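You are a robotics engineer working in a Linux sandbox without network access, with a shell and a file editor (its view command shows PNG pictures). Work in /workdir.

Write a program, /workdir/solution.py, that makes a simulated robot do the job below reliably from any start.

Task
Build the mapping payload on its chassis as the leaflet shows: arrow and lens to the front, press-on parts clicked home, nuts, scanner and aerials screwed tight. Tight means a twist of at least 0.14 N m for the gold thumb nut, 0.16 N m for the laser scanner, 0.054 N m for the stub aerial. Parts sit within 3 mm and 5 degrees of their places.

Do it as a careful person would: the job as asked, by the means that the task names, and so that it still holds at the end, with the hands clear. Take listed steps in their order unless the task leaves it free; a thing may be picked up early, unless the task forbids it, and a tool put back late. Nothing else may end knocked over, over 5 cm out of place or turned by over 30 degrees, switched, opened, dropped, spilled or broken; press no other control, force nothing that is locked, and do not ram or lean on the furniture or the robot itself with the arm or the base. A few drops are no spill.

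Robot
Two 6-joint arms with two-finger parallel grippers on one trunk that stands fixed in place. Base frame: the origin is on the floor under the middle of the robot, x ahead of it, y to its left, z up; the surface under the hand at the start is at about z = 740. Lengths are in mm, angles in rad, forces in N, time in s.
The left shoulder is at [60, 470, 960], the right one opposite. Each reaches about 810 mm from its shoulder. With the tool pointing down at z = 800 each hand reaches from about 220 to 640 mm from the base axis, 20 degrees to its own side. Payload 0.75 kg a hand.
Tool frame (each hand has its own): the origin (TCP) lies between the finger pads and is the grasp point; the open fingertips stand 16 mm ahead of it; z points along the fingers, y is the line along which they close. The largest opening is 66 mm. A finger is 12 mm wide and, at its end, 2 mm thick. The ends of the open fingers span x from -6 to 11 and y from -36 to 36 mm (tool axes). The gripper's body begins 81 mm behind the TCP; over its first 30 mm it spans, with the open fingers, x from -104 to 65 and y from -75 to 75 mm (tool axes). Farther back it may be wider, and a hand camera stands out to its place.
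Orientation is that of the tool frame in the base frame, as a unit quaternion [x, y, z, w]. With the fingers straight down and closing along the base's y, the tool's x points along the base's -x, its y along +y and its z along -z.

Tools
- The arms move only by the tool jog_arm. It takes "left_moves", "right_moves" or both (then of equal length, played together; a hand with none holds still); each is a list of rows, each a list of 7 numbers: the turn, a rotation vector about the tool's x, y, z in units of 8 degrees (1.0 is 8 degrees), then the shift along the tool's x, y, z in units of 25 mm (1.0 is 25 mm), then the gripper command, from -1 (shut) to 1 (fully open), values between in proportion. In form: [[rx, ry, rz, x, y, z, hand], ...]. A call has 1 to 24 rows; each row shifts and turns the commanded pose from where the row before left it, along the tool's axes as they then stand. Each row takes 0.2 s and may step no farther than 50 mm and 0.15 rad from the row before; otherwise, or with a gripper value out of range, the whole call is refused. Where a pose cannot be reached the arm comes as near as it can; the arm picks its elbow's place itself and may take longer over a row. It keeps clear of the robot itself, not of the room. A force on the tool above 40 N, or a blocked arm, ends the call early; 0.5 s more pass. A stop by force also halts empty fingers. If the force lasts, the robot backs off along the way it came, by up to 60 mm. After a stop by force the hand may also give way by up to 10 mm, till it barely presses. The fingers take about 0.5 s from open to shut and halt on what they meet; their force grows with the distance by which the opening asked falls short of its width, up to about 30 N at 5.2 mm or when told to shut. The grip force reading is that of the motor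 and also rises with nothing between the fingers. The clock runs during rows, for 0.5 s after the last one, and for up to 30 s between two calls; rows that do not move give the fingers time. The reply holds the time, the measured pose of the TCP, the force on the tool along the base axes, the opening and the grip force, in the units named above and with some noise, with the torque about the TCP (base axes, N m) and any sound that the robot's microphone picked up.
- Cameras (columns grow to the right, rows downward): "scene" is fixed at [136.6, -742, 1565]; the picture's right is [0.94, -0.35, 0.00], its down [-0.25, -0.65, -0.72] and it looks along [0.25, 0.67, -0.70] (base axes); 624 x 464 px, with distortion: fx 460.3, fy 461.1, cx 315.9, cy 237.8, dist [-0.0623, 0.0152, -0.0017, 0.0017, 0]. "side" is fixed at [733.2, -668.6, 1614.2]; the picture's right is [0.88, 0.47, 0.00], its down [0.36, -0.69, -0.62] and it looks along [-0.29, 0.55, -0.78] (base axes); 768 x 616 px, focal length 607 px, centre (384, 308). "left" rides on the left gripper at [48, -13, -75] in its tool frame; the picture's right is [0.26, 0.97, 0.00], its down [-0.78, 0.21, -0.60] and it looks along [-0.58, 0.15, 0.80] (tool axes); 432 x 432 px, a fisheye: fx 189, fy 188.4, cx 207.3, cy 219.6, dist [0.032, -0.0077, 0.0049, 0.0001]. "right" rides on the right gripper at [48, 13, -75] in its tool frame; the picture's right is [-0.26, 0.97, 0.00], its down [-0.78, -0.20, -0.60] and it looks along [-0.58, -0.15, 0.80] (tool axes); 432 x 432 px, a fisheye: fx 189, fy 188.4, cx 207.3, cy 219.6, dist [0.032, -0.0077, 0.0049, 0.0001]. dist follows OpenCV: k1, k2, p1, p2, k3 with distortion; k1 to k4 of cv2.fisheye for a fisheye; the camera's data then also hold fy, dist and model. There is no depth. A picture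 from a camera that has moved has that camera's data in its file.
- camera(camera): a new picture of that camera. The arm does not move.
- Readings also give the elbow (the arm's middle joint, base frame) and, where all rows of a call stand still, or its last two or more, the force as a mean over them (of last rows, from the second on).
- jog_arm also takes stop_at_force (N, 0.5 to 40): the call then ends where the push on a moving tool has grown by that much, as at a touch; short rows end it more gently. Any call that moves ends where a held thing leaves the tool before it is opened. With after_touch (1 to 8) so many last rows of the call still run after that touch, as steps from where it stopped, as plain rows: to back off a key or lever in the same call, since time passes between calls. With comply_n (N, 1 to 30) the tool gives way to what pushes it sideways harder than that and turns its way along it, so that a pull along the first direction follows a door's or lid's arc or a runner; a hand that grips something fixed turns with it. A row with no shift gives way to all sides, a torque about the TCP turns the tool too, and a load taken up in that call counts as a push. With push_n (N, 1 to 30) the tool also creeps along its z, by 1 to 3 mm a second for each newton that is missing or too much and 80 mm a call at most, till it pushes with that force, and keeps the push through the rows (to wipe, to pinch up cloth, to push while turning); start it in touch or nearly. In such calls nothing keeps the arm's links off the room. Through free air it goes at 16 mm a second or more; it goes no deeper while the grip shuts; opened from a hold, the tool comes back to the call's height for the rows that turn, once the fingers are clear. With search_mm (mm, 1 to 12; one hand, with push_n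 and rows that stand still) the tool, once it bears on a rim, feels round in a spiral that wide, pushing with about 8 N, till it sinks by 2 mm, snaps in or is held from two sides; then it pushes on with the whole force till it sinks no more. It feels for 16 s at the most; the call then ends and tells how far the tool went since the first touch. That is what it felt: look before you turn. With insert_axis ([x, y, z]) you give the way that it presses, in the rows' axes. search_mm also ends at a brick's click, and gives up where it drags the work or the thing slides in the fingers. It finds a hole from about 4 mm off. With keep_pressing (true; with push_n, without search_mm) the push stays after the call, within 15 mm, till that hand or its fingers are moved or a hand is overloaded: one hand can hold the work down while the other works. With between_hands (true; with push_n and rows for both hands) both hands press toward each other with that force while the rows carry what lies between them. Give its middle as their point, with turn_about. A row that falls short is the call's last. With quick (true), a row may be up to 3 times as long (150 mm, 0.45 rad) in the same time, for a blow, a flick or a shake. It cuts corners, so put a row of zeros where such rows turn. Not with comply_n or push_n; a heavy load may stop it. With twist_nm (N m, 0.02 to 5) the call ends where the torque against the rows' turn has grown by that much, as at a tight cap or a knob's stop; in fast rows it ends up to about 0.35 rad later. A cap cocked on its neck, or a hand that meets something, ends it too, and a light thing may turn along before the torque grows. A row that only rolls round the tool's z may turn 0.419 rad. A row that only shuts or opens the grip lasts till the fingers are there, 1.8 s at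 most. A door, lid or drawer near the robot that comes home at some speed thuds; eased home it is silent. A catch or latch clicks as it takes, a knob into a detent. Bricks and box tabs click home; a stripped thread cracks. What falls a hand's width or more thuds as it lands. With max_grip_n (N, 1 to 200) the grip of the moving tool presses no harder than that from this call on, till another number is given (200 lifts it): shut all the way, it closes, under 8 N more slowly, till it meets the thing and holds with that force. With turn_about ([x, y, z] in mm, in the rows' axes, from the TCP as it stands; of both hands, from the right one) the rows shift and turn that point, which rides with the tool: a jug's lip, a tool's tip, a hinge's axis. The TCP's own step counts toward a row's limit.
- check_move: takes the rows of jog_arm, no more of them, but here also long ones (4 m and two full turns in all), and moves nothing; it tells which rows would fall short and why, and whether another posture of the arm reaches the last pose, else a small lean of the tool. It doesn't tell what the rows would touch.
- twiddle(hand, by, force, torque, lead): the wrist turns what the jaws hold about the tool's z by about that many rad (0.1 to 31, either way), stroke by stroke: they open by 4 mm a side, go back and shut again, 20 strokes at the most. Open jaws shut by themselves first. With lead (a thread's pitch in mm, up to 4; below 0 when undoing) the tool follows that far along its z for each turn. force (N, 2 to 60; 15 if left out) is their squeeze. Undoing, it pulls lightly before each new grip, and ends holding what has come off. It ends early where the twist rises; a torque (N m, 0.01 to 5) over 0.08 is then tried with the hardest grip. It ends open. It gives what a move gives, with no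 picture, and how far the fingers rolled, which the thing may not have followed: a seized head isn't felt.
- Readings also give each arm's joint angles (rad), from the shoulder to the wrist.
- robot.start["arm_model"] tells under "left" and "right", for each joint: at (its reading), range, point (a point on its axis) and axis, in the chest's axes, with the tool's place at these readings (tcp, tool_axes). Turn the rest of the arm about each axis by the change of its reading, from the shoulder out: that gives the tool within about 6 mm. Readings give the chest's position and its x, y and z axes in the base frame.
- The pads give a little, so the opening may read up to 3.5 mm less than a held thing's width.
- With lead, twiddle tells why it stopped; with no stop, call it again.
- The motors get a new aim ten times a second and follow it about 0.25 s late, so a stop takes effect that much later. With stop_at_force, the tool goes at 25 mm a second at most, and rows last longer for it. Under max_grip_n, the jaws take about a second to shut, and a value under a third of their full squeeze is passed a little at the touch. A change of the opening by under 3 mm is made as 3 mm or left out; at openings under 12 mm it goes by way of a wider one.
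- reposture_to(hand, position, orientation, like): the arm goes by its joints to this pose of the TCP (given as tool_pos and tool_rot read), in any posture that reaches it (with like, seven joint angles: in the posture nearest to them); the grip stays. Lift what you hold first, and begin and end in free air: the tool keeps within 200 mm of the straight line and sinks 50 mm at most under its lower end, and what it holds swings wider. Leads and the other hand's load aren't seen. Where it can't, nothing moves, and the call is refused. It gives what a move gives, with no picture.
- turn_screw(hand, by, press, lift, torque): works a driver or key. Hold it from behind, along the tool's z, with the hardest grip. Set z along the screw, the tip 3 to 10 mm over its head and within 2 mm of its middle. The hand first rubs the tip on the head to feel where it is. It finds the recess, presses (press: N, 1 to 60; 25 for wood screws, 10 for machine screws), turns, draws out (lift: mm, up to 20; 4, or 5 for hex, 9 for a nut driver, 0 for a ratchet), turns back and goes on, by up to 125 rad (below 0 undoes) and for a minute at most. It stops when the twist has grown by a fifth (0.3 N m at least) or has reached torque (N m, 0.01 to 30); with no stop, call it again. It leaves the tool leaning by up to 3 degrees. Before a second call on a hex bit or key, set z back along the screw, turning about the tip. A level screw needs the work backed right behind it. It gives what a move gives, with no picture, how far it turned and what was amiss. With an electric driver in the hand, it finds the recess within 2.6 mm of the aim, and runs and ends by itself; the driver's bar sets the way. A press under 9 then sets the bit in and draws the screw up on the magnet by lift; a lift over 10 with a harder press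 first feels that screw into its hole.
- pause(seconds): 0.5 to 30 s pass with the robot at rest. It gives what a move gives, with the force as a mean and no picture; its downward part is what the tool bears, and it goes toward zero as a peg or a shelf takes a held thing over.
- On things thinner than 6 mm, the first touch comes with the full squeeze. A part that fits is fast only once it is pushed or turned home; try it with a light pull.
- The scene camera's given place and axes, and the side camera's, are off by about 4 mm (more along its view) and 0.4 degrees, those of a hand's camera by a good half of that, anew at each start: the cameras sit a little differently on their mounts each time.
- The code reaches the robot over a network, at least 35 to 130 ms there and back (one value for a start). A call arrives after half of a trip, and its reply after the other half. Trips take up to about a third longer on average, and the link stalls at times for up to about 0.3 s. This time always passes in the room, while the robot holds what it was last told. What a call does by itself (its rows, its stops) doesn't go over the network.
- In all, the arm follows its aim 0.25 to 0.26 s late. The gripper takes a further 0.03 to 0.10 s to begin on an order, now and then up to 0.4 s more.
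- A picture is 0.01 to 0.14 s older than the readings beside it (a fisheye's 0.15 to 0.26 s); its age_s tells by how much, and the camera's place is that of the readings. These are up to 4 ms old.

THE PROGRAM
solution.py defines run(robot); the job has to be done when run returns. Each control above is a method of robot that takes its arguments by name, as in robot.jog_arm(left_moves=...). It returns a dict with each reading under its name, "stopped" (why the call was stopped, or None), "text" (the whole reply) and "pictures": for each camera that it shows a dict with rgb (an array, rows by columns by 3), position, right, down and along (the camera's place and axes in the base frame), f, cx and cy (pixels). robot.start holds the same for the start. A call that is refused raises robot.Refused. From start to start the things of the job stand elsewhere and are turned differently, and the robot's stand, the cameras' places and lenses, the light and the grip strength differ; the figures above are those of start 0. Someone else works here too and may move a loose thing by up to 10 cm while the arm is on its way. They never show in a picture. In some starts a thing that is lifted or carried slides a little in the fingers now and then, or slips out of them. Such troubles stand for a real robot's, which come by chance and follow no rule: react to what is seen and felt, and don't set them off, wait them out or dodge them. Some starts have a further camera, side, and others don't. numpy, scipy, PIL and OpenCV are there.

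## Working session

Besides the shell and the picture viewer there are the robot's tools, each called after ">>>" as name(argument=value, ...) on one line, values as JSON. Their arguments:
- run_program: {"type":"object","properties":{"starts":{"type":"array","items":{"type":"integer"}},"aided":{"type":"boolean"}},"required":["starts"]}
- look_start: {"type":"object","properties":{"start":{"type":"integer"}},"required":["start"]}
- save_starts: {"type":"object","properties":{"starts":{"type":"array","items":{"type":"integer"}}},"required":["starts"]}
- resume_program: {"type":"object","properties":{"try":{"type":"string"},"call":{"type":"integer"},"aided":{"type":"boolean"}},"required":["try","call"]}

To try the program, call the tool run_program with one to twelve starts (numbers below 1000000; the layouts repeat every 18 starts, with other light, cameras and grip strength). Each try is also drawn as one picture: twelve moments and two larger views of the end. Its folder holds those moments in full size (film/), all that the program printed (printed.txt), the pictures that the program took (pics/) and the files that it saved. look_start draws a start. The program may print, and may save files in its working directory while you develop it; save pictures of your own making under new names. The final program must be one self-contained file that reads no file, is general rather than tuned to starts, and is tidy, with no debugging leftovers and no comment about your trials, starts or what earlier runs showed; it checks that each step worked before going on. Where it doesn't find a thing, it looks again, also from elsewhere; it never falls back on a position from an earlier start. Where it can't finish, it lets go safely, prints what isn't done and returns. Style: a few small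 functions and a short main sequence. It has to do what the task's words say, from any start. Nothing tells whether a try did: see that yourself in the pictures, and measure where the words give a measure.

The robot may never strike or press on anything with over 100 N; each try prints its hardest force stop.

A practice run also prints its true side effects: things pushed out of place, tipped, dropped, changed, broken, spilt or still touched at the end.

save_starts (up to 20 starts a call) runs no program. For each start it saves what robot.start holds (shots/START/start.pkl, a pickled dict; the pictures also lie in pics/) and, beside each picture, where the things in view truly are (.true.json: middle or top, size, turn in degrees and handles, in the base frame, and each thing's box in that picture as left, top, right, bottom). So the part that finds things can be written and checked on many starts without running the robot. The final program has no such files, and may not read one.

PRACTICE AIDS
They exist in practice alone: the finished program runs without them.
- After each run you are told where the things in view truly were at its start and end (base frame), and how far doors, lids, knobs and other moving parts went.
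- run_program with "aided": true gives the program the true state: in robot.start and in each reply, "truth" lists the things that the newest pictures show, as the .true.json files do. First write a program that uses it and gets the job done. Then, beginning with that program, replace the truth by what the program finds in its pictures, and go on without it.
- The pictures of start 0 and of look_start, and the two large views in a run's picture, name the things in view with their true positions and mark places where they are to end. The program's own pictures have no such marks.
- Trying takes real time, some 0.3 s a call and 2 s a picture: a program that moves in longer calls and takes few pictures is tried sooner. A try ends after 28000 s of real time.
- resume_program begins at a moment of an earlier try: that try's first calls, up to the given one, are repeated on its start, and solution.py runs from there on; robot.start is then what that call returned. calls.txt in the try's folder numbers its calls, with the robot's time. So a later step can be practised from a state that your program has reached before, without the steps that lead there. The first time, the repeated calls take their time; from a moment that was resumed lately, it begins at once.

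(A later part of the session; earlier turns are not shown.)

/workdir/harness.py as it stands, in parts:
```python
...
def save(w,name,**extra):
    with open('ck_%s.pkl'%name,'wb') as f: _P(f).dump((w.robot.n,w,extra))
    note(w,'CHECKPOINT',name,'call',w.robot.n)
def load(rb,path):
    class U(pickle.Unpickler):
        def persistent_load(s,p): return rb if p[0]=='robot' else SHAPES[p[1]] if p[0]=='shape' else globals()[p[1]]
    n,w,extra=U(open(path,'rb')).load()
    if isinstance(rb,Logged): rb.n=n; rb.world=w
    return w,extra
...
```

```bash
cd /workdir && cat src/g_plan.py
```

```text
# ----------------------------------------------------------------------------
# Planning: which arm takes a part, by which grip, and by way of which spots
# ----------------------------------------------------------------------------

Grip = collections.namedtuple("Grip", "pose width cost")
Hold = collections.namedtuple("Hold", "hand grip part stroke", defaults=[0])
Leg = collections.namedtuple("Leg", "cost take put last")
DOWN = turn("y", 180)
REGRIP = 3.0
DRAWN_IN = collections.defaultdict(float, damper=2.0)  # How far the closing fingers draw a soft part in.


def grips(spot, width, azimuths, floor=None, inset=4.5, most=55, cost=0.0):
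    """Grips on a spot of a part, closing along y turned by each azimuth, leaning by up to most degrees.

    The fingertips go inset beyond the spot or, given a floor, down to that height on the part."""
    out = []
    for azimuth, lean in itertools.product(azimuths, range(-most, most + 1, 5)):
        sine, cosine = abs(np.sin(np.radians(lean))), np.cos(np.radians(lean))
        depth = inset if floor is None else (spot[2] - floor - 5 * sine) / cosine
        out.append(Grip(shift(*spot) @ turn("z", azimuth) @ turn("y", lean) @ DOWN @ shift(*(depth * UP - TIP)), width, cost))
    return out


ALONG_X, ALONG_Y, ALL_ROUND = (90, 270), (0, 180), range(0, 360, 10)
GRIPS = {
    "damper": [g._replace(cost=3.0 * (g.pose[2, 0] > -0.3)) for g in grips((0, 0, 8), 16, [0], inset=5.5, most=135)],
    "deck": [g for y in (0, 15, -15, 30, -30) for g in grips((0, y, 2.5), 58, ALONG_X, floor=0.5, cost=abs(y) / 30)],
    "board": [g for y in (0, 18, -18, 25, -25) for g in grips((0, y, 4), 45, ALONG_X, floor=1.0, cost=abs(y) / 30)],
    "heat sink": grips((0, 0, 10), 42, ALONG_X + ALONG_Y, floor=4),
    "fan": grips((0, 0, 6), 40, [0], floor=1.5),
    "motion sensor": grips((0, 0, 13), 22, ALONG_X, floor=7) + grips((0, 0, 13), 20, ALONG_Y, floor=7),
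    "camera": grips((0, 0, 20), 22, ALONG_Y, floor=13) + grips((-8.2, 0, 18), 40.4, ALONG_X, most=135, cost=0.3),
    "bridge": [g for y in (0, 15, -15, 30, -30) for g in grips((0, y, 44), 48, ALONG_X, inset=4, cost=abs(y) / 30)],
    "nut": grips((0, 0, 9), 20, [0], floor=4.5),
    "scanner": grips((0, 0, 45), 56, [0], inset=5),
    "marker": grips((0, 0, 12), 18, [0]),
    "drive": [g for x, z in ((-1.5, 28), (-1.5, 35), (1.5, 32)) for g in grips((x, 0, z), 34, ALONG_Y, inset=4, most=135, cost=0.3 * (x > 0))]
    + grips((0, 0, 35), 12, ALONG_X),
    "aerial": [g for z, width in ((32, 13.5), (48, 10), (58, 9.4), (68, 8.8)) for g in grips((0, 0, z), width, [0], most=60, cost=(z - 32) / 14)]
    + grips((0, 0, 28), 13.5, [0], inset=2.8, most=60, cost=3),
}


def rough_grips(thing):
    """Grips from any side that are good enough to bring a part to a better spot."""
    if thing.kind == "deck":
        return [g for y in DECK_STUDS for azimuth in ALL_ROUND
                for g in grips((0, y, 28), 4.6, [azimuth], inset=12, most=55 if thing.pose[2, 2] > 0.7 else 100,
                               cost=3 * np.sin(np.radians(azimuth)) ** 2)]
    if thing.kind == "bridge" and thing.pose[2, 2] > 0.25:
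        return grips((0, 0, 50), 9.4, ALL_ROUND, floor=46.5)
    out, azimuths = [], np.array(ALL_ROUND) + heading(thing.pose[:3, np.abs(thing.pose[2, :3]).argmin()])
    outlines = np.array([carry(turn("z", -azimuth) @ thing.pose, thing.shape.points) for azimuth in azimuths])
    widths = np.ptp(outlines[..., 1], axis=1)
    askew = widths - np.min([np.roll(widths, k) for k in range(-4, 5)], axis=0)
    for azimuth, low, high, excess in zip(azimuths, outlines.min(1), outlines.max(1), askew):
        floors = {low[2] + 1.5: 0, high[2] - 7: 0.4, high[2] - 5: 1.5}
        if thing.kind in ("damper", "marker"):
            out += grips(carry(turn("z", azimuth), (low + high) / 2), high[1] - low[1], [azimuth], inset=6, cost=excess / 4)
            continue
        for floor, offset in itertools.product(floors, (0, 0.2, -0.2)) if high[1] - low[1] < 57 else ():
            spot = np.r_[(low + high)[:2] / 2, floor + 3] + [offset * (high[0] - low[0]), 0, 0]
            out += grips(carry(turn("z", azimuth), spot), high[1] - low[1], [azimuth], floor, cost=3 * abs(offset) + floors[floor] + excess / 4)
    return [grip._replace(pose=inverse(thing.pose) @ grip.pose) for grip in out]


def variants(kind):
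    period = SYMMETRY.get(kind, 360) or 15
    return np.array([turn("z", angle) for angle in range(0, 360, period)])


class Field:
    """A shape's distances on a grid, to look many points up at once."""

    def __init__(self, shape, step):
        self.low, self.step = (shape.low - 12).astype(np.float32), step
        xs, ys, zs = (np.arange(a, b + 12, step) for a, b in zip(self.low, shape.high))
        plane = np.stack(np.meshgrid(0, ys, zs, indexing="ij"), -1).reshape(-1, 3)
        self.values = np.array([shape.distance(plane + [x, 0, 0]).reshape(len(ys), -1) for x in xs], np.float32)

    def __call__(self, points):
        cells = ((points - self.low) / self.step + 0.5).astype(np.int16).clip(0, np.array(self.values.shape, np.int16) - 1)
        return self.values[cells[..., 0], cells[..., 1], cells[..., 2]]


@functools.lru_cache(None)
def hand_fields():
    solids = hand_shape("right", 0).solids
    return Field(Shape(solids[0:4:2]), 1.0), Field(Shape(solids[4:]), 3.0)


def room(side, tools, gaps, points):
    """How near the hand comes to any of the points, for each tool pose and opening."""
    finger, body = hand_fields()
    found = np.full(len(tools), 12.0)
    for first in range(0, len(tools) * (len(points) > 0), 64):
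        some = slice(first, first + 64)
        local = (points - tools[some, None, :3, 3]).astype(np.float32) @ tools[some, :3, :3].astype(np.float32)
        local[..., 1] *= 1 if side == "right" else -1
        found[some] = body(local).min(1) - 3
        local[..., 1] = np.abs(local[..., 1]) - gaps[some, None] / 2
        found[some] = np.minimum(found[some], finger(local).min(1))
    return found


def corners(side, tools, gaps):
    """The corners of a hand for each tool pose and opening, and which of them are on the fingers."""
    shut, ajar = hand_shape(side, 0).points, hand_shape(side, 1).points
    return (shut + gaps[:, None, None] * (ajar - shut)) @ tools[:, :3, :3].swapaxes(1, 2) + tools[:, None, :3, 3], shut[:, 2] > -60


def above_table(side, tools, gaps):
    """How far the fingertips stay above the table, and the rest of the hand off the table and the robot's body."""
    points, fingers = corners(side, tools, gaps)
    x, _, z = np.moveaxis(points, -1, 0)
    off_body = np.maximum(x - 195, z - 850 - 300 * (np.abs(tools[:, 1, 3:]) > 330))
    return z[:, fingers].min(1) - TABLE_Z, np.minimum(np.where(fingers, np.inf, z - TABLE_Z), off_body + 3).min(1)


def headroom(side, tools, gaps, relief):
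    """How far the corners of a hand stay above the broad faces of a relief."""
    points, fingers = corners(side, tools, gaps)
    return (points[..., 2] - relief(points) - 3 * ~fingers).min(1)


def relief_of(world, near, but):
    """Looks up the tops of what stands about a spot, less 2 mm all round."""
    scene = [(thing.shape, thing.pose) for thing in world.known if thing is not but and not thing.holder]
    tops = from_above(scene, near + lattice(200, 161))[0].reshape(161, 161)
    tops = np.pad(cv2.erode(np.where(tops > TABLE_Z, tops, 0), np.ones((3, 3))), 1)
    return lambda points: tops[tuple(np.moveaxis(((points - near)[..., :2] / 2.5 + 81.5).astype(int).clip(0, 162), -1, 0))]


def obstacles(world, near, but, reach=230):
    """Points on all that stands about a spot, the nearest closest together."""
    points = np.vstack([carry(t.pose, t.shape.skin) for t in world.known if t is not but and not t.holder])
    away = norm((points - near)[:, :2])
    points, away = points[away < reach], away[away < reach]
    cells = np.c_[away < 55, (points / np.where(away < 55, 2.0, 6.0)[:, None]).round()]
    return points[np.unique(cells, axis=0, return_index=True)[1]]


def strain(hand, tools, caution):
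    """The cost of tool poses to the arm: infinite out of reach, high at a limit, when stretched or when leaning far."""
    joints = solve(hand.side, tools) - hand.errors[OFFSETS]
    lean, spare = np.arccos(np.clip(-tools[..., 2, 2], -1, 1)), leeway(joints).clip(-1)
    straight = 9 * np.exp((LOWEST[2] - joints[..., 2]) / 0.09)
    return np.where(spare > -0.05, 0.6 * lean ** 2 + 1.2 * np.exp(-spare / caution) + straight + (4 - 100 * spare) * (spare < 0), np.inf)


def clear_of(some, points, slack, least):
    """Those of some grips that keep clear of points on the part itself."""
    poses, widths, _ = (np.array(column) for column in zip(*some))
    return list(itertools.compress(some, np.minimum(*(room(side, poses, widths + slack, points) for side in SHOULDER)) > least))


@functools.lru_cache(None)
def firm_grips(kind):
    return clear_of(GRIPS[kind], SHAPES[kind].skin, 6, 1)


class Station:
    """A pose of a part, with the cost of holding it there for each arm and grip; after setbacks, other grips get a chance."""

    caution = 0.15

    def __init__(self, world, thing, pose, slack=14, rough=None):
        self.world, self.thing, self.pose, self.checked = world, thing, pose, False
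        self.grips = rough or firm_grips(thing.kind)
        self.parts = pose[None] if rough else pose @ variants(thing.kind)
        poses, widths, costs = (np.array(column) for column in zip(*self.grips))
        self.tools = (self.parts[:, None] @ poses).reshape(-1, 4, 4)
        self.gaps = np.tile(np.minimum(widths + slack, 66), len(self.parts))
        self.each = np.full((2, len(self.tools)), np.inf)
        for each, hand in zip(self.each, world.hands):
            free = np.flatnonzero((self.tools[:, 2, 2] < -0.4) & (norm(self.tools[:, :3, 3] - HAND * self.tools[:, :3, 2] - SHOULDER[hand.side]) < 606))
            if len(free):
                tips, body = above_table(hand.side, self.tools[free], self.gaps[free])
                near = np.where((tips > 0.2 - DRAWN_IN[thing.kind] / 2) & (body > 3), np.exp(-(body.clip(3) - 3) / 5), np.inf)
                each[free] = strain(hand, self.tools[free], self.caution) + near + costs[free % len(costs)] / 2
        self.each += 0.5 * thing.setbacks * world.whims.random(self.each.shape)

    @property
    def cost(self):
        return self.each.reshape(2, len(self.parts), -1).min(1)

    def check(self):
        """Adds what it costs to come near other things."""
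        middle = carry(self.pose, self.thing.shape.centre)
        points, relief = obstacles(self.world, middle, self.thing), relief_of(self.world, middle, self.thing)
        for costs, hand in zip(self.each, self.world.hands):
            free = np.isfinite(costs)
            poses = hand.side, self.tools[free], self.gaps[free]
            left = np.minimum(room(*poses, points), headroom(*poses, relief))
            costs[free] += np.where(left > -1.2, 3 * np.exp(-left / 2.5) + 8 * (left < 0.4), np.inf)
        self.checked = True
        return self

    def hold(self, arm, grip):
        variant = self.each[arm].reshape(len(self.parts), -1)[:, grip].argmin()
        return Hold(self.world.hands[arm], self.grips[grip], self.parts[variant])


class Turning(Station):
    """The seat of a threaded part: a grip is the better there, the longer the clockwise stroke that it allows."""

    caution = 0.3

    def check(self):
        each = super().check().each.reshape(2, len(self.parts), -1)
        joints = np.array([solve(side, self.tools) for side in SHOULDER]).reshape(*each.shape, 6)
        steps = np.abs(joints - np.roll(joints, 1, axis=1))
        each += np.where(steps.max(-1) < 0.75, steps @ [8, 8, 4, 3, 3, 0], np.inf)
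        strokes = np.arange(2, 17)
        worst = np.maximum.accumulate([np.roll(each, k, axis=1) for k in range(17)])[strokes]
        totals = worst + 16 / strokes[:, None, None, None]
        self.each, self.strokes = totals.min(0).reshape(2, -1), 15 * strokes[totals.argmin(0)]
        return self

    def hold(self, arm, grip):
        variant = self.each[arm].reshape(len(self.parts), -1)[:, grip].argmin()
        return super().hold(arm, grip)._replace(stroke=self.strokes[arm, variant, grip])


def on_table(world, points, margin):
    low, high = world.table
    return ((points[..., :2] > np.add(low, margin)) & (points[..., :2] < np.subtract(high, margin))).all(-1)


def free_spots(world, thing):
    """A few open spots of the table: good for the left arm, for the right one, and for both."""
    spots = np.array(list(itertools.product(range(240, 601, 20), range(-440, 441, 20))), float)
    spots = spots[on_table(world, spots, 25 + thing.shape.radius / 2)]
    points = obstacles(world, np.zeros(3), thing, np.inf)
    tree = cKDTree(points[:, :2])
    size = np.sort(thing.shape.high - thing.shape.low)[1] / 2
    opening = np.minimum(tree.query(spots)[0] - size, 110)
    misses = [np.abs(norm(spots - shoulder[:2]) - 450) for shoulder in SHOULDER.values()]
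    chosen = []
    for miss in (np.maximum(*misses), *misses):
        score = np.where(opening > 18, opening - 0.7 * miss, -np.inf)
        for _ in range(3):
            for spot in chosen:
                score[norm(spots - spot) < 55] = -np.inf
            if np.isfinite(score.max()):
                chosen.append(spots[score.argmax()])
    return chosen, points


def rests(world, thing, tilted=None):
    """Poses on open spots of the table, where the part can be put down: upright or as it lies, or else tilted as given."""
    spots, points = free_spots(world, thing)
    ways = [turn("z", yaw) for yaw in range(0, SYMMETRY.get(thing.kind, 360) or 1, 30)] if tilted is None else []
    if tilted is not None or thing.pose[2, 2] < 0.7:
        pose = thing.pose if tilted is None else tilted
        lying = shift(*-carry(pose, thing.shape.centre)[:2], -carry(pose, thing.shape.points)[:, 2].min()) @ pose
        ways += [turn("z", yaw) @ lying for yaw in range(0, 360, 30)]
    poses = [shift(*spot, TABLE_Z) @ way for spot, way in itertools.product(spots, ways)]
    low, high = thing.shape.low - 14, thing.shape.high + 14
    return [pose for pose in poses for local in [carry(inverse(pose), points)]
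            if not ((local > low) & (local < high)).all(1).any() and on_table(world, carry(pose, thing.shape.points), 12).all()]


def lowest(costs):
    return np.unravel_index(costs.argmin(), costs.shape)


def onward(stations, goal):
    """For each station: the cost from there to the goal, with a further regrip at most, and the stations that this leans on."""
    costs = np.array([station.cost for station in stations])
    direct = (costs + goal.cost).min((1, 2))
    second = costs + direct[:, None, None] + REGRIP
    by_second = (costs + second.min(0)).reshape(len(costs), -1)
    helpers = second.argmin(0).ravel()[by_second.argmin(1)]
    leaning = [[station, stations[k]] if far < near else [station] for station, k, far, near in zip(stations, helpers, by_second.min(1), direct)]
    return np.minimum(direct, by_second.min(1)), leaning


def first_leg(start, puts, stations, goal, limit):
    """The cheapest way to take the part and put it on one of the stations, if it costs less than limit in all."""
    while True:
        costs, leaning = onward(stations, goal)
        totals = start.cost + np.array([put.cost for put in puts]) + costs[:, None, None] + REGRIP
        index, arm, grip = lowest(totals)
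        unchecked = [station for station in [puts[index], *leaning[index]] if not station.checked]
        if totals.min() >= limit:
            return None
        if not unchecked:
            return Leg(totals.min(), start.hold(arm, grip), puts[index].hold(arm, grip), False)
        unchecked[0].check()


def plan(world, thing, goal, direct=True):
    """The first leg of the cheapest way of a part to its seat; unless it may be direct, that leg ends on the table."""
    start = Station(world, thing, thing.pose).check()
    best = lowest(start.cost + goal.cost)
    leg = Leg((start.cost + goal.cost)[best] if direct else np.inf, start.hold(*best), goal.hold(*best), True)
    stations = [Station(world, thing, pose) for pose in rests(world, thing)] if leg.cost > REGRIP + goal.cost.min() + 0.5 else []
    if stations:
        leg = first_leg(start, stations, stations, goal, leg.cost) or leg
    rough = rough_grips(thing) if stations and start.cost.min() > 2.5 else []
    if rough:
        costs = Station(world, thing, thing.pose, 9, rough).check().cost.min(0)
        rough = [rough[k] for k in np.argsort(costs)[:12]]
        alike = [s for s in stations if s.pose[2, :3] @ thing.pose[2, :3] > 0.85]
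        puts = [Station(world, thing, s.pose, 12, rough) for s in stations]
        for put, station in zip(puts, stations):
            put.each += 1.5 if station in alike else np.inf
        leg = first_leg(Station(world, thing, thing.pose, 9, rough).check(), puts, stations, goal, leg.cost) or leg
    return leg


def righting(world, thing):
    """A leg that turns a fallen part as far towards upright as one grip allows; let go there, it may tip the rest of the way."""
    start, offers = Station(world, thing, thing.pose, 9, rough_grips(thing)).check(), []
    tools = np.array([shift(450) @ turn("y", lean) @ DOWN for lean in np.arange(-60, 61, 2.5)])
    for k in np.flatnonzero(np.isfinite(start.cost.min(0))):
        parts = tools @ inverse(start.grips[k].pose)
        tools[:, 2, 3] += TABLE_Z - (parts[:, 2, :3] @ thing.shape.points.T + parts[:, 2, 3:]).min(1)
        tips, body = above_table("left", tools, np.full(len(tools), min(start.grips[k].width + 12, 66)))
        tilts = np.where((tips > 0.5) & (body > 7), np.arccos(parts[:, 2, 2].clip(-1, 1)), np.inf)
        offers.append((start.cost[:, k] + 6 * tilts.min() + 3 * (tilts.min() > 0.06), k, parts[tilts.argmin()]))
    leg = Leg(np.inf, None, None, False)
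    for costs, k, tilted in sorted(offers, key=lambda offer: offer[0].min())[:10]:
        puts = sorted((Station(world, thing, pose, 12, [start.grips[k]]) for pose in rests(world, thing, tilted)),
                      key=lambda put: (costs + put.cost[:, 0]).min())
        for put, arm in itertools.product([put.check() for put in puts[:2]], range(2)):
            if costs[arm] + put.cost[arm, 0] < leg.cost:
                leg = Leg(costs[arm] + put.cost[arm, 0], start.hold(arm, k), put.hold(arm, 0), False)
    return leg


def poking(world, thing, over):
    """A part with the ways to set the lowest corner of the shut fingertips on its top, over a given point."""
    spot = np.r_[over[:2], from_above([(thing.shape, thing.pose)], over[None] + 0.1)[0]]
    tips = [Grip(inverse(thing.pose) @ shift(*spot) @ turn("z", azimuth) @ turn("y", lean) @ DOWN @ shift(*-TIP + [corner, 0, 0]), 0, 0)
            for azimuth in ALL_ROUND for lean in range(-60, 61, 5) for corner in [np.clip(lean / 3, -4.6, 4.6)]]
    higher = thing.shape.skin[carry(thing.pose, thing.shape.skin)[:, 2] > spot[2] + 1]
    return Station(world, thing, thing.pose, 0, clear_of(tips, higher, 0, 2.5) or tips).check()


def dragging(world, thing):
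    """The best way to draw a low part over the table: its cost, the hold and the shift. Round parts follow badly."""
    start, offers = poking(world, thing, thing.centre), [(np.inf, None, None)]
    arm, grip = lowest(start.cost)
    hold, points = start.hold(arm, grip), obstacles(world, thing.centre, thing)
    for step in ring(60, 12) if thing.centre[2] < TABLE_Z + 18 and np.isfinite(start.cost.min()) else ():
        poses = [shift(*share * step) @ thing.pose for share in (0.2, 0.45, 0.7, 1)]
        if all(thing.shape.distance(carry(inverse(pose), points)).min() > -1 and on_table(world, pose[:3, 3], 20) for pose in poses):
            cost = max(Station(world, thing, pose, 0, [hold.grip]).check().cost[arm, 0] for pose in poses)
            cost += min(Station(world, thing, poses[-1]).check().cost.min(), 25) + 30 * (SYMMETRY.get(thing.kind) == 0)
            offers.append((cost + 0.02 * abs(norm((poses[-1][:3, 3] - SHOULDER[hold.hand.side])[:2]) - 450), hold, np.r_[step, 0]))
    return min(offers, key=lambda offer: offer[0])
```

```bash
cd /workdir && cat > pp.py <<'E'
"""python3 pp.py run a b [step]: tiles the hand pictures numbered a..b of a try"""
import glob,sys,os
from PIL import Image,ImageDraw
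r='/workdir/runs/'+sys.argv[1]; a,b=int(sys.argv[2]),int(sys.argv[3]); st=int(sys.argv[4]) if len(sys.argv)>4 else 1
ps=sorted([p for p in glob.glob(r+'/pics/*.png') if a<=int(os.path.basename(p).split('_')[0])<=b],key=lambda s:int(os.path.basename(s).split('_')[0]))[::st]
n=len(ps); C=6 if n>12 else 4 if n>6 else 3; W=1800//C if n>12 else 432
out=Image.new('RGB',(C*W,W*((n+C-1)//C)))
for i,p in enumerate(ps):
    im=Image.open(p).convert('RGB').resize((W,W),Image.LANCZOS); ImageDraw.Draw(im).text((3,3),os.path.basename(p),fill='yellow'); out.paste(im,(i%C*W,i//C*W))
out.save('/workdir/v/pp.png'); print(n)
E
ls runs/045_start210/pics/*.png | sed 's/.*\///; s/_.*//' | sort -n | tr '\n' ' ' | cut -c1100-1700; echo; cat src/f_find.py
```

```text
330 1337 1341 1344 1347 1349 1355 1358 1361 1363 1374 1382 1387 1394 1398 1401 1405 1408 1410 1413 1419 1421 1430 1436 1437 1442 1445 1449 1451 1453 1456 1459 1461 1468 1475 1476 1481 1485 1488 1490 1492 1495 1499 1506 1512 1514 1516 1519 1523 1525 1537 1542 1553 1565 1576 1587 1604 1615 1631 1658 1659 1666 1669 1672 1674 1676 1679 1682 1684 1696 1701 1712 1724 1735 1746 1757 1768 1779 1790 1807 1826 1827 

# ----------------------------------------------------------------------------
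# Finding things: a shape is drawn in many poses and compared with the picture
# ----------------------------------------------------------------------------

Find = collections.namedtuple("Find", "score pose")
SURE = 0.38
MIRRORING = ("nut",)  # A flat metal top shows the lamps instead of its colour in some views.
FIXTURES = {"rack": shift(17.3, -274.6), "cradle": shift(97.8, 284.3)}
STOCK = [["leaflet", "bridge", "deck", "scanner"],
         ["board", "heat sink", "fan", "drive", "motion sensor", "camera"] + ["aerial"] * 2 + ["damper"] * 4 + ["nut"] * 2 + ["marker"] * 2]


def density(colours, paints, shade):
    """The odds of colours (points by anything by 3) for lit paints as against any colour, allowing for shade and gleam."""
    tone = paints[:, :3]
    scatter = (shade ** 2 * tone[:, :, None] * tone[:, None] + (70 * paints[:, 3, None, None]) ** 2
               + (3.5 + 0.025 * norm(tone))[:, None, None] ** 2 * np.eye(3))
    root = np.linalg.cholesky(np.linalg.inv(scatter))
    misses = (colours - tone[:, None]).astype(np.float32) @ root.astype(np.float32)
    gleam = (150 * paints[:, 3:, None] * root.sum(1, keepdims=True)).astype(np.float32)
    plain, gleaming = ((1 + (each ** 2).sum(-1) / 6) ** -4.5 for each in (misses, misses - gleam))
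    return np.linalg.det(root)[:, None].astype(np.float32) * (2.4e5 * plain + 0.6e5 * gleaming)


def evidence(own, explained):
    """What a colour tells for a new thing, from its odds for that thing and for what is known."""
    return np.log((0.75 * own + 0.25 + 0.01 * explained) / (1 + 0.1 * explained))


class Sight:
    """A picture, with the odds for each pixel that it shows what is known to be there."""

    def __init__(self, picture, scene, edge=150):
        self.picture = picture
        self.pixels, self.rays = picture.grid(3)
        _, thing, _, _, paint = cast(scene[-2:] + [off_table(edge)], picture.pose[:3, 3], self.rays)
        hidden = (thing >= 0) | (paint[:, 3] >= 1) | ~picture.shows(self.pixels, 6).ravel()
        table = density(picture.even.reshape(1, -1, 3), np.array([[*(0.95 * np.array(TABLE[:3])), 0.08]]), 0.2)
        self.layers = np.dstack([table.reshape(picture.rgb.shape[:2]), ~self.enlarged(hidden)]).astype(np.float32)
        self.explain(scene[:-2])

    def enlarged(self, mask):
        mask = mask.reshape(self.pixels.shape[:2]).astype(np.uint8)
        return cv2.dilate(cv2.resize(mask, self.picture.rgb.shape[1::-1], interpolation=cv2.INTER_NEAREST), np.ones((5, 5))) > 0

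    def explain(self, scene, hiding=False):
        """Allows for the colours of further things, and for what they may be hiding."""
        _, thing, _, _, paint = cast(scene, self.picture.pose[:3, 3], self.rays)
        for each in np.unique(paint[thing >= 0], axis=0):
            mask = self.enlarged((thing >= 0) & (paint == each).all(1))
            odds = density(self.picture.even[mask][None], each[None] * [0.9, 0.9, 0.9, 1], 0.3)[0]
            self.layers[mask, 0] = np.maximum(self.layers[mask, 0], 6 * odds + (3000 if tuple(each) == PRINT else 10))
        if hiding:
            self.layers[self.enlarged(thing >= 0), 1] = 0

    def read(self, points):
        """At each point: the colour, the odds that it is explained, and whether it is open to view."""
        pixels = self.picture.project(points)
        explained, open_to_view = np.moveaxis(self.picture.colours(pixels, self.layers), -1, 0)
        return self.picture.colours(pixels, self.picture.even), explained, open_to_view

    def worth(self, points):
        """How well points can be seen: the more the nearer and the steeper."""
        sight = self.picture.pose[:3, 3] - points
        return self.read(points)[2] * (300 * sight[..., 2] / (sight ** 2).sum(-1)) ** 2

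    def match(self, shape, pose, offsets, cells=22):
        """The best of some shifts of a pose; the score is the evidence for the thing, summed over its face in mm2."""
        eye = self.picture.pose[:3, 3]
        ahead = unit(carry(pose, shape.centre) - eye)
        across = unit(np.cross(ahead, pose[:3, np.argmax(shape.high - shape.low)] + 0.01))
        axes = np.array([across, np.cross(ahead, across)])
        corners = carry(pose, shape.points) - eye
        seen = corners @ axes.T / (corners @ ahead)[:, None]
        step = np.sqrt(np.ptp(seen, axis=0).prod()) / cells
        grid = np.stack(np.meshgrid(*(np.arange(a - 2 * step, b + 2.5 * step, step) for a, b in zip(seen.min(0), seen.max(0)))), -1)
        rays = unit(ahead + grid.reshape(-1, 2) @ axes)
        depth, thing, _, normal, paint = cast([(shape, pose)], eye, rays)
        hit = thing == 0
        if not hit.any():
            return Find(-np.inf, pose)
        rim = ~hit & (cv2.dilate(hit.reshape(grid.shape[:2]).astype(np.uint8), np.ones((5, 5))).ravel() > 0)
        points = eye + np.vstack([rays[hit] * depth[hit, None], rays[rim] * depth[hit].mean()])
        colours, explained, open_to_view = self.read(points[:, None] + offsets)
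        count = hit.sum()
        own = density(colours[:count], np.c_[lit(paint, normal), paint[:, 3]][hit], 0.27)
        votes = np.vstack([evidence(own, explained[:count]), np.log((1 + explained[count:]) / (6 + explained[count:]))])
        scores = (votes * open_to_view).sum(0) * (step * depth[hit].mean()) ** 2
        return Find(scores.max(), shift(*offsets[scores.argmax()]) @ pose)


def lattice(reach, count):
    """Level shifts on a square grid."""
    ticks = np.linspace(-reach, reach, count)
    return np.array(list(itertools.product(ticks, ticks, [0])))


@functools.lru_cache(None)
def attitudes(kind):
    """The ways in which a kind can rest on a level spot, the usual one first."""
    shape = SHAPES[kind]
    hull = ConvexHull(shape.points)
    middle = np.average(shape.centres, 0, [ConvexHull(solid.points).volume for solid in shape.solids])
    heights = -(hull.equations[:, :3] @ middle + hull.equations[:, 3])
    found = [LYING.get(kind, np.eye(4))]
    for down in [-UP, *np.eye(3), *-np.eye(3)]:
        near = hull.equations[:, :3] @ down > 0.85
        normal = hull.equations[near, :3][np.argmin(heights[near] - 0.3 * hull.equations[near, :3] @ down)] if near.any() else -found[0][2, :3]
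        period = SYMMETRY.get(kind, 360)
        if all(abs(normal[2] + other[2, 2]) > 0.3 or (period and abs(normal[2]) < 0.95 and abs(wrapped(heading(normal) - heading(-other[2]), period)) > 20)
               for other in found):
            pose = np.eye(4)
            pose[:3, :3] = Rotation.align_vectors([-UP], [normal])[0].as_matrix()
            found.append(shift(z=-carry(pose, shape.points)[:, 2].min()) @ pose)
    return [shift(*-carry(pose, shape.centre)[:2]) @ pose for pose in found]


def from_above(scene, spots):
    """The top of a scene over some spots: its height and its paint."""
    eye = np.array([400, 0, 1e5])
    depth, thing, _, _, paint = cast(scene, eye, unit(np.c_[spots[:, :2], np.full(len(spots), TABLE_Z)] - eye))
    return np.where(thing >= 0, eye[2] - np.sqrt(np.where(thing >= 0, depth, 1e5) ** 2 - norm(spots[:, :2] - eye[:2]) ** 2), TABLE_Z), paint


def suspects(sights, ground, kind, attitude, count):
    """The spots of the ground, a grid of points, where the pictures show most of a kind's colours."""
    shape = SHAPES[kind]
    step = shape.radius / 12
    tops, paints = from_above([(shape, shift(400, 0, TABLE_Z) @ attitude)], lattice(shape.radius, 25) + [400, 0, 0])
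    own = tops > TABLE_Z
    paints, shares = np.unique(paints[own], axis=0, return_counts=True)
    points = ground + (np.median(tops[own]) - TABLE_Z) * UP
    total, weight = np.full(ground.shape[:2], -0.1), np.full(ground.shape[:2], 0.1)
    for sight in sights:
        colours, explained, _ = sight.read(points)
        odd, worth = explained < 300, sight.worth(points)
        odds = np.zeros(odd.shape)
        odds[odd] = shares @ density(np.tile(colours[odd], (len(paints), 1, 1)), paints, 0.27) / shares.sum()
        total += worth * evidence(odds + 0.7, explained).clip(-1)
        weight += worth
    size = np.sqrt(own.sum()) * step / 4
    scores = cv2.GaussianBlur(total / weight, (0, 0), 0.3 * size)
    peaks = (scores == cv2.dilate(scores, np.ones((int(size) + 3,) * 2))) & (scores > (-0.97 if kind in MIRRORING else -0.5))
    return ground[peaks][np.argsort(-scores[peaks])[:count]]


def best_sights(sights, point, radius, count=3):
    around = (point + lattice(0.6 * radius, 3))[None]
    return sorted(sights, key=lambda sight: -sight.worth(around).mean() ** 0.5 * sight.read(around)[2].mean() ** 3)[:count]


def posed(sights, kind, spot, way):
    """The few poses near a spot of the ground that suit the colours of the pictures best, for one way to rest."""
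    shape = SHAPES[kind]
    count, overall = (6, max) if kind in MIRRORING else (3, np.mean)
    sights = best_sights(sights, spot + 10 * UP, shape.radius, count)
    reach, finds = 5 + 0.3 * shape.radius, []
    period = (SYMMETRY.get(kind, 360) or 1) if abs(way[2, 2]) > 0.95 else 360
    yaws = range(-20, 21, 5) if kind == "leaflet" else range(0, period, 15)
    for find in best([sights[0].match(shape, shift(*spot) @ turn("z", yaw) @ way, lattice(reach, 7), 11) for yaw in yaws], 4):
        score, pose = sights[0].match(shape, find.pose, lattice(reach / 4, 5))
        finds.append(Find(overall([score] + [sight.match(shape, pose, lattice(3, 3)).score for sight in sights[1:]]), pose))
    return best(finds, 4)


def best(finds, count=1):
    return sorted(finds, key=lambda find: -find.score)[:count]


def fitted(world, sights, thing, pose, learn=True):
    """Fits a thing that was found at a pose to the edges in the best pictures of it; tells how well it fits."""
    propped = thing.kind == "deck" or carry(pose, thing.shape.points)[:, 2].min() > TABLE_Z + 1
    world.reset(thing, pose, spread(5, 4, 5, 7) if propped else spread(4, 0.5, 0.7, 8))
    qualities = []
    for sight in best_sights(sights, thing.centre, thing.shape.radius):
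        with world.recalled(sight.picture):
            qualities.append(world.fit(sight.picture, thing, learn=learn))
    thing.lost = not learn
    return (max(qualities) + np.mean(qualities)) / 2


def judged(world, sights, thing, spot, ways):
    """How a thing lies at a spot, if it is there at all and not another of its kind; the score is by its edges and its colours.

    The first way to rest and the usual one are likelier than the others."""
    area, finds = thing.shape.radius ** 2, []
    if any(other.kind == thing.kind and norm((other.centre - spot)[:2]) < 12 for other in world.known):
        return Find(0, None)
    for way in ways:
        rare = max(way[2, :3] @ likely[2, :3] for likely in (ways[0], attitudes(thing.kind)[0])) < 0.8
        finds += [Find(0.1 * score / area - 0.08 * rare, pose) for score, pose in posed(sights, thing.kind, spot, way)[:2 if len(ways) > 1 else 3]]
    return best([Find(max(score, -0.15) + fitted(world, sights, thing, pose, False), pose) for score, pose in best(finds, 3 + len(ways))])[0]


def candidates(world, sights, ground, thing, ways, count):
    """The likeliest poses of a thing anywhere on the ground, no two of them in one place."""
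    shape, chosen = thing.shape, []
    rough = [posed(sights, thing.kind, spot, ways[0])[0] for spot in suspects(sights, ground, thing.kind, ways[0], count + 8)]
    spots = [under(ground, carry(find.pose, shape.centre)) for find in best(rough, count + 3)]
    for find in best([judged(world, sights, thing, spot, ways) for spot in spots], len(spots)):
        if find.score > SURE and all(norm(carry(find.pose, shape.centre) - carry(other.pose, shape.centre)) > 14 for other in chosen):
            chosen.append(find)
    return chosen


def grid_of(low, high):
    return np.stack(np.meshgrid(*(np.arange(a, b, 4.0) for a, b in zip(low, high)), [TABLE_Z], indexing="ij"), -1)[:, :, 0]


def table_edges(sights):
    """The corners of the green table top, as far as it is within reach."""
    spots = grid_of((170, -760), (860, 760))
    green, seen = np.zeros(spots.shape[:2]), np.zeros(spots.shape[:2])
    for sight in sights:
        worth = sight.worth(spots)
        green += worth * sight.picture.colours(sight.picture.project(spots), sight.picture.table)
        seen += worth
    xs, ys = spots[green.sum(1) > 0.3 * seen.sum(1), 0, 0], spots[0, green.sum(0) > 0.45 * seen.sum(0), 1]
    return (xs.min() + 4, ys.min() + 28), (xs.max(), ys.max() - 28)


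def ground_of(world, near=(0, 0), reach=np.inf):
    """A grid over the table and over what stands on it."""
    spots = grid_of(*np.clip([np.subtract(near[:2], reach), np.add(near[:2], reach)], *world.table))
    tops, _ = from_above([(thing.shape, thing.pose) for thing in world.known if not thing.holder], spots.reshape(-1, 3))
    spots[..., 2] = cv2.medianBlur(tops.reshape(spots.shape[:2]).astype(np.float32), 3)
    return spots


def under(ground, point):
    """The spot of the ground under a point."""
    spots = ground.reshape(-1, 3)
    return np.r_[point[:2], spots[norm(spots[:, :2] - point[:2]).argmin(), 2]]


def sights_of(world, pictures):
    sights = []
    for picture in pictures:
        with world.recalled(picture):
            sights.append(Sight(picture, world.scene(picture.hand), world.table[0][0] if world.table else 150))
    return sights


def usual_ways(kind):
    """How a kind rests at the start; the long deck may lie propped on something."""
    props = [shift(z=6), shift(z=12), shift(z=10) @ turn("y", 19), shift(z=10) @ turn("y", -19)] * (kind == "deck")
    return attitudes(kind)[:1] + props


def take_stock(world, pictures):
    """Finds all the things in pictures of the whole table, the plainest first, and each on what was found before."""
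    for kind, place in FIXTURES.items():
        world.attach(world.add(kind), world.chassis, place, spread(1, 0.2, 0.1, 0.3))
    world.table = table_edges(sights_of(world, pictures))
    sights = sights_of(world, pictures)
    for kinds in STOCK:
        ground = ground_of(world)
        for kind, count in collections.Counter(kinds).items():
            things = [world.add(kind) for _ in range(count)]
            for thing, find in zip(things, candidates(world, sights, ground, things[0], usual_ways(kind), count)):
                note(world, "found", kind, find.score, find.pose[:3, 3])
                fitted(world, sights, thing, find.pose)
                for sight in sights:
                    sight.explain([(thing.shape, thing.pose)], hiding=kind == "deck")
```

```bash
cd /workdir && ls runs/045_start210/pics/*.png | sed 's/.*\///; s/_.*//' | sort -n | tr '\n' ' ' | grep -o "1[12][0-9][0-9] .*1347" | head -1; python3 pp.py 045_start210 1240 1365
```

```text
1103 1115 1126 1142 1155 1156 1163 1166 1169 1171 1173 1176 1180 1182 1190 1195 1214 1232 1243 1254 1265 1277 1291 1302 1303 1306 1309 1313 1315 1319 1322 1324 1330 1337 1341 1344 1347
24
```

View /workdir/v/pp.png

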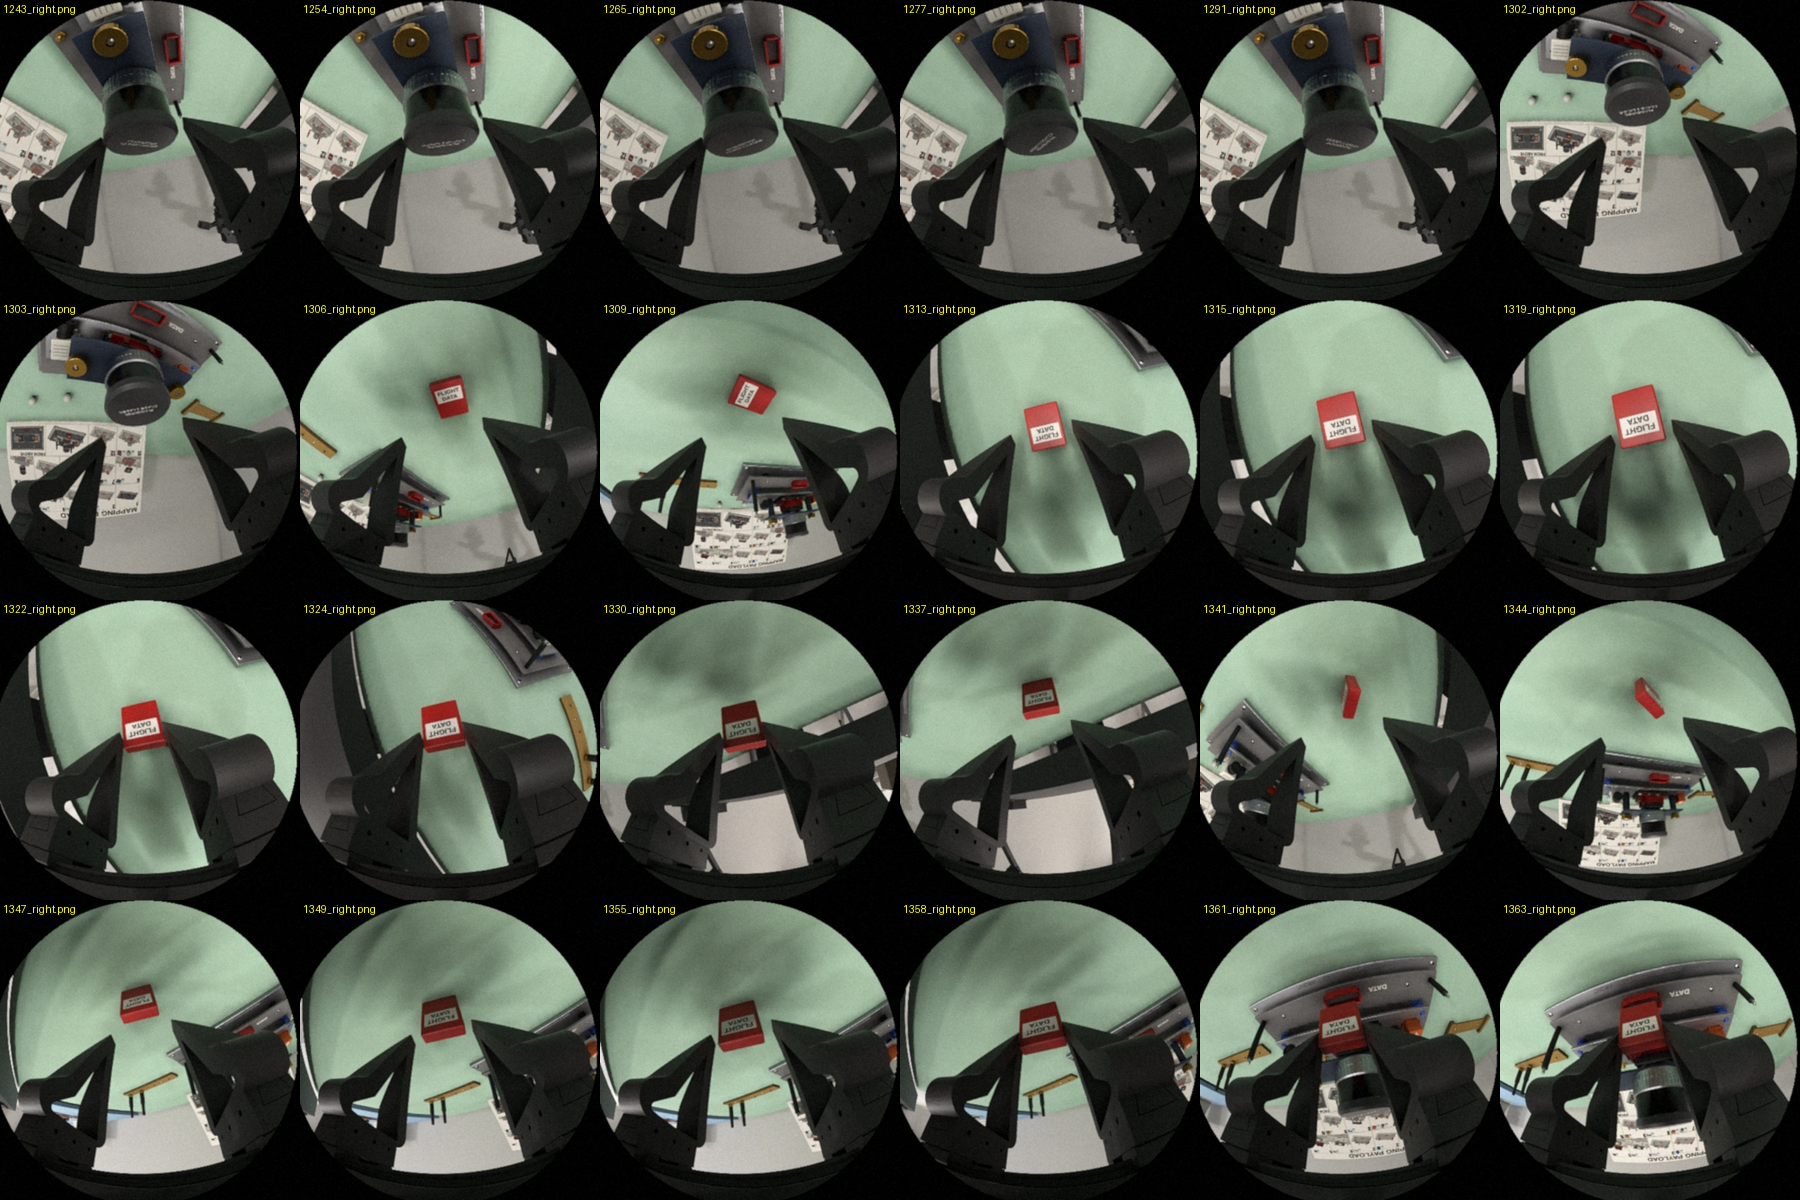

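```bash
cd /workdir && python3 - <<'E'
from PIL import Image,ImageDraw
import json,numpy as np
r='runs/045_start210/pics/'
out=Image.new('RGB',(1728,864))
for i,(n,box) in enumerate([(1337,(160,80,260,180)),(1341,(165,90,265,190)),(1344,(165,90,265,190)),(1347,(150,100,250,200)),(1374,None),(1382,None),(1387,None),(1394,None)]):
    import glob
    p=glob.glob(r+'%d_*.png'%n)[0]; im=Image.open(p).convert('RGB')
    if box: im=im.crop(box).resize((432,432),Image.LANCZOS)
    c=json.load(open(p[:-4]+'.json')); ImageDraw.Draw(im).text((3,3),'%d %s %s'%(n,np.int32(c['position']),np.round(c['along'],2)),fill='yellow')
    out.paste(im,(i%4*432,i//4*432))
out.save('v/pp.png')
E
```

```text
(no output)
```

View /workdir/v/pp.png

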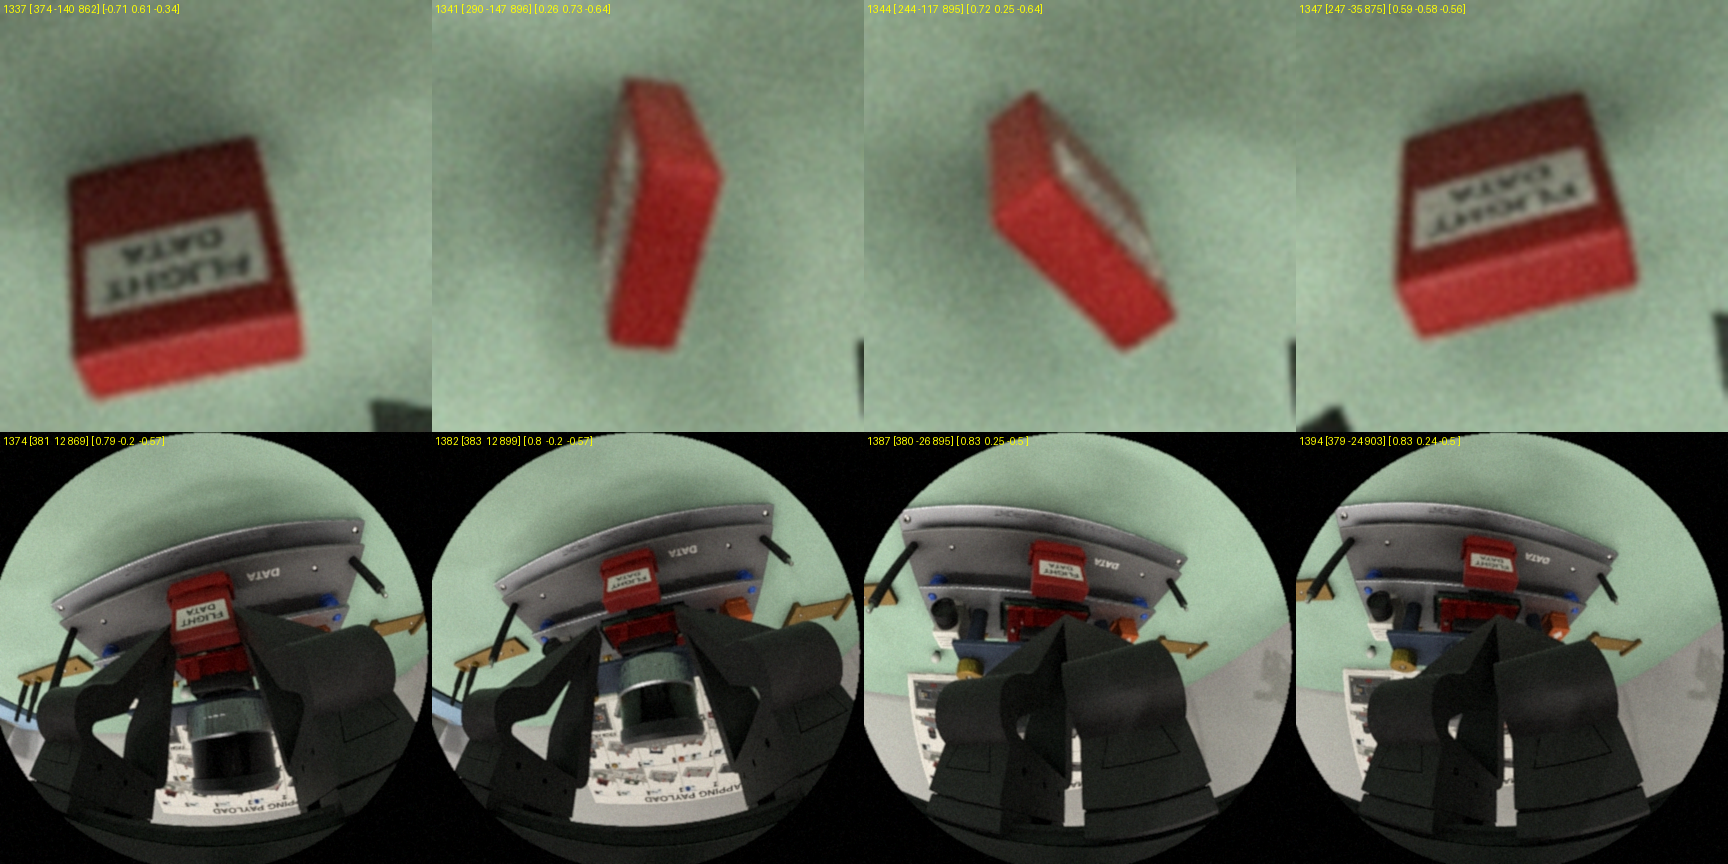

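```bash
cd /workdir; ls runs/045_start213/pics/*.png | sed 's/.*\///; s/_.*//' | sort -n | tr '\n' ' ' | grep -o " 7[0-9][0-9] .*" | head -1; python3 pp.py 045_start213 735 830
```

```text
 700 705 707 714 719 720 728 731 734 737 740 743 746 749 754 757 760 764 767 770 774 777 782 784 786 793 796 800 802 804 812 815 818 822 825 828 832 835 839 843 846 850 852 854 860 863 866 871 874 877 881 884 888 890 892 
27
```

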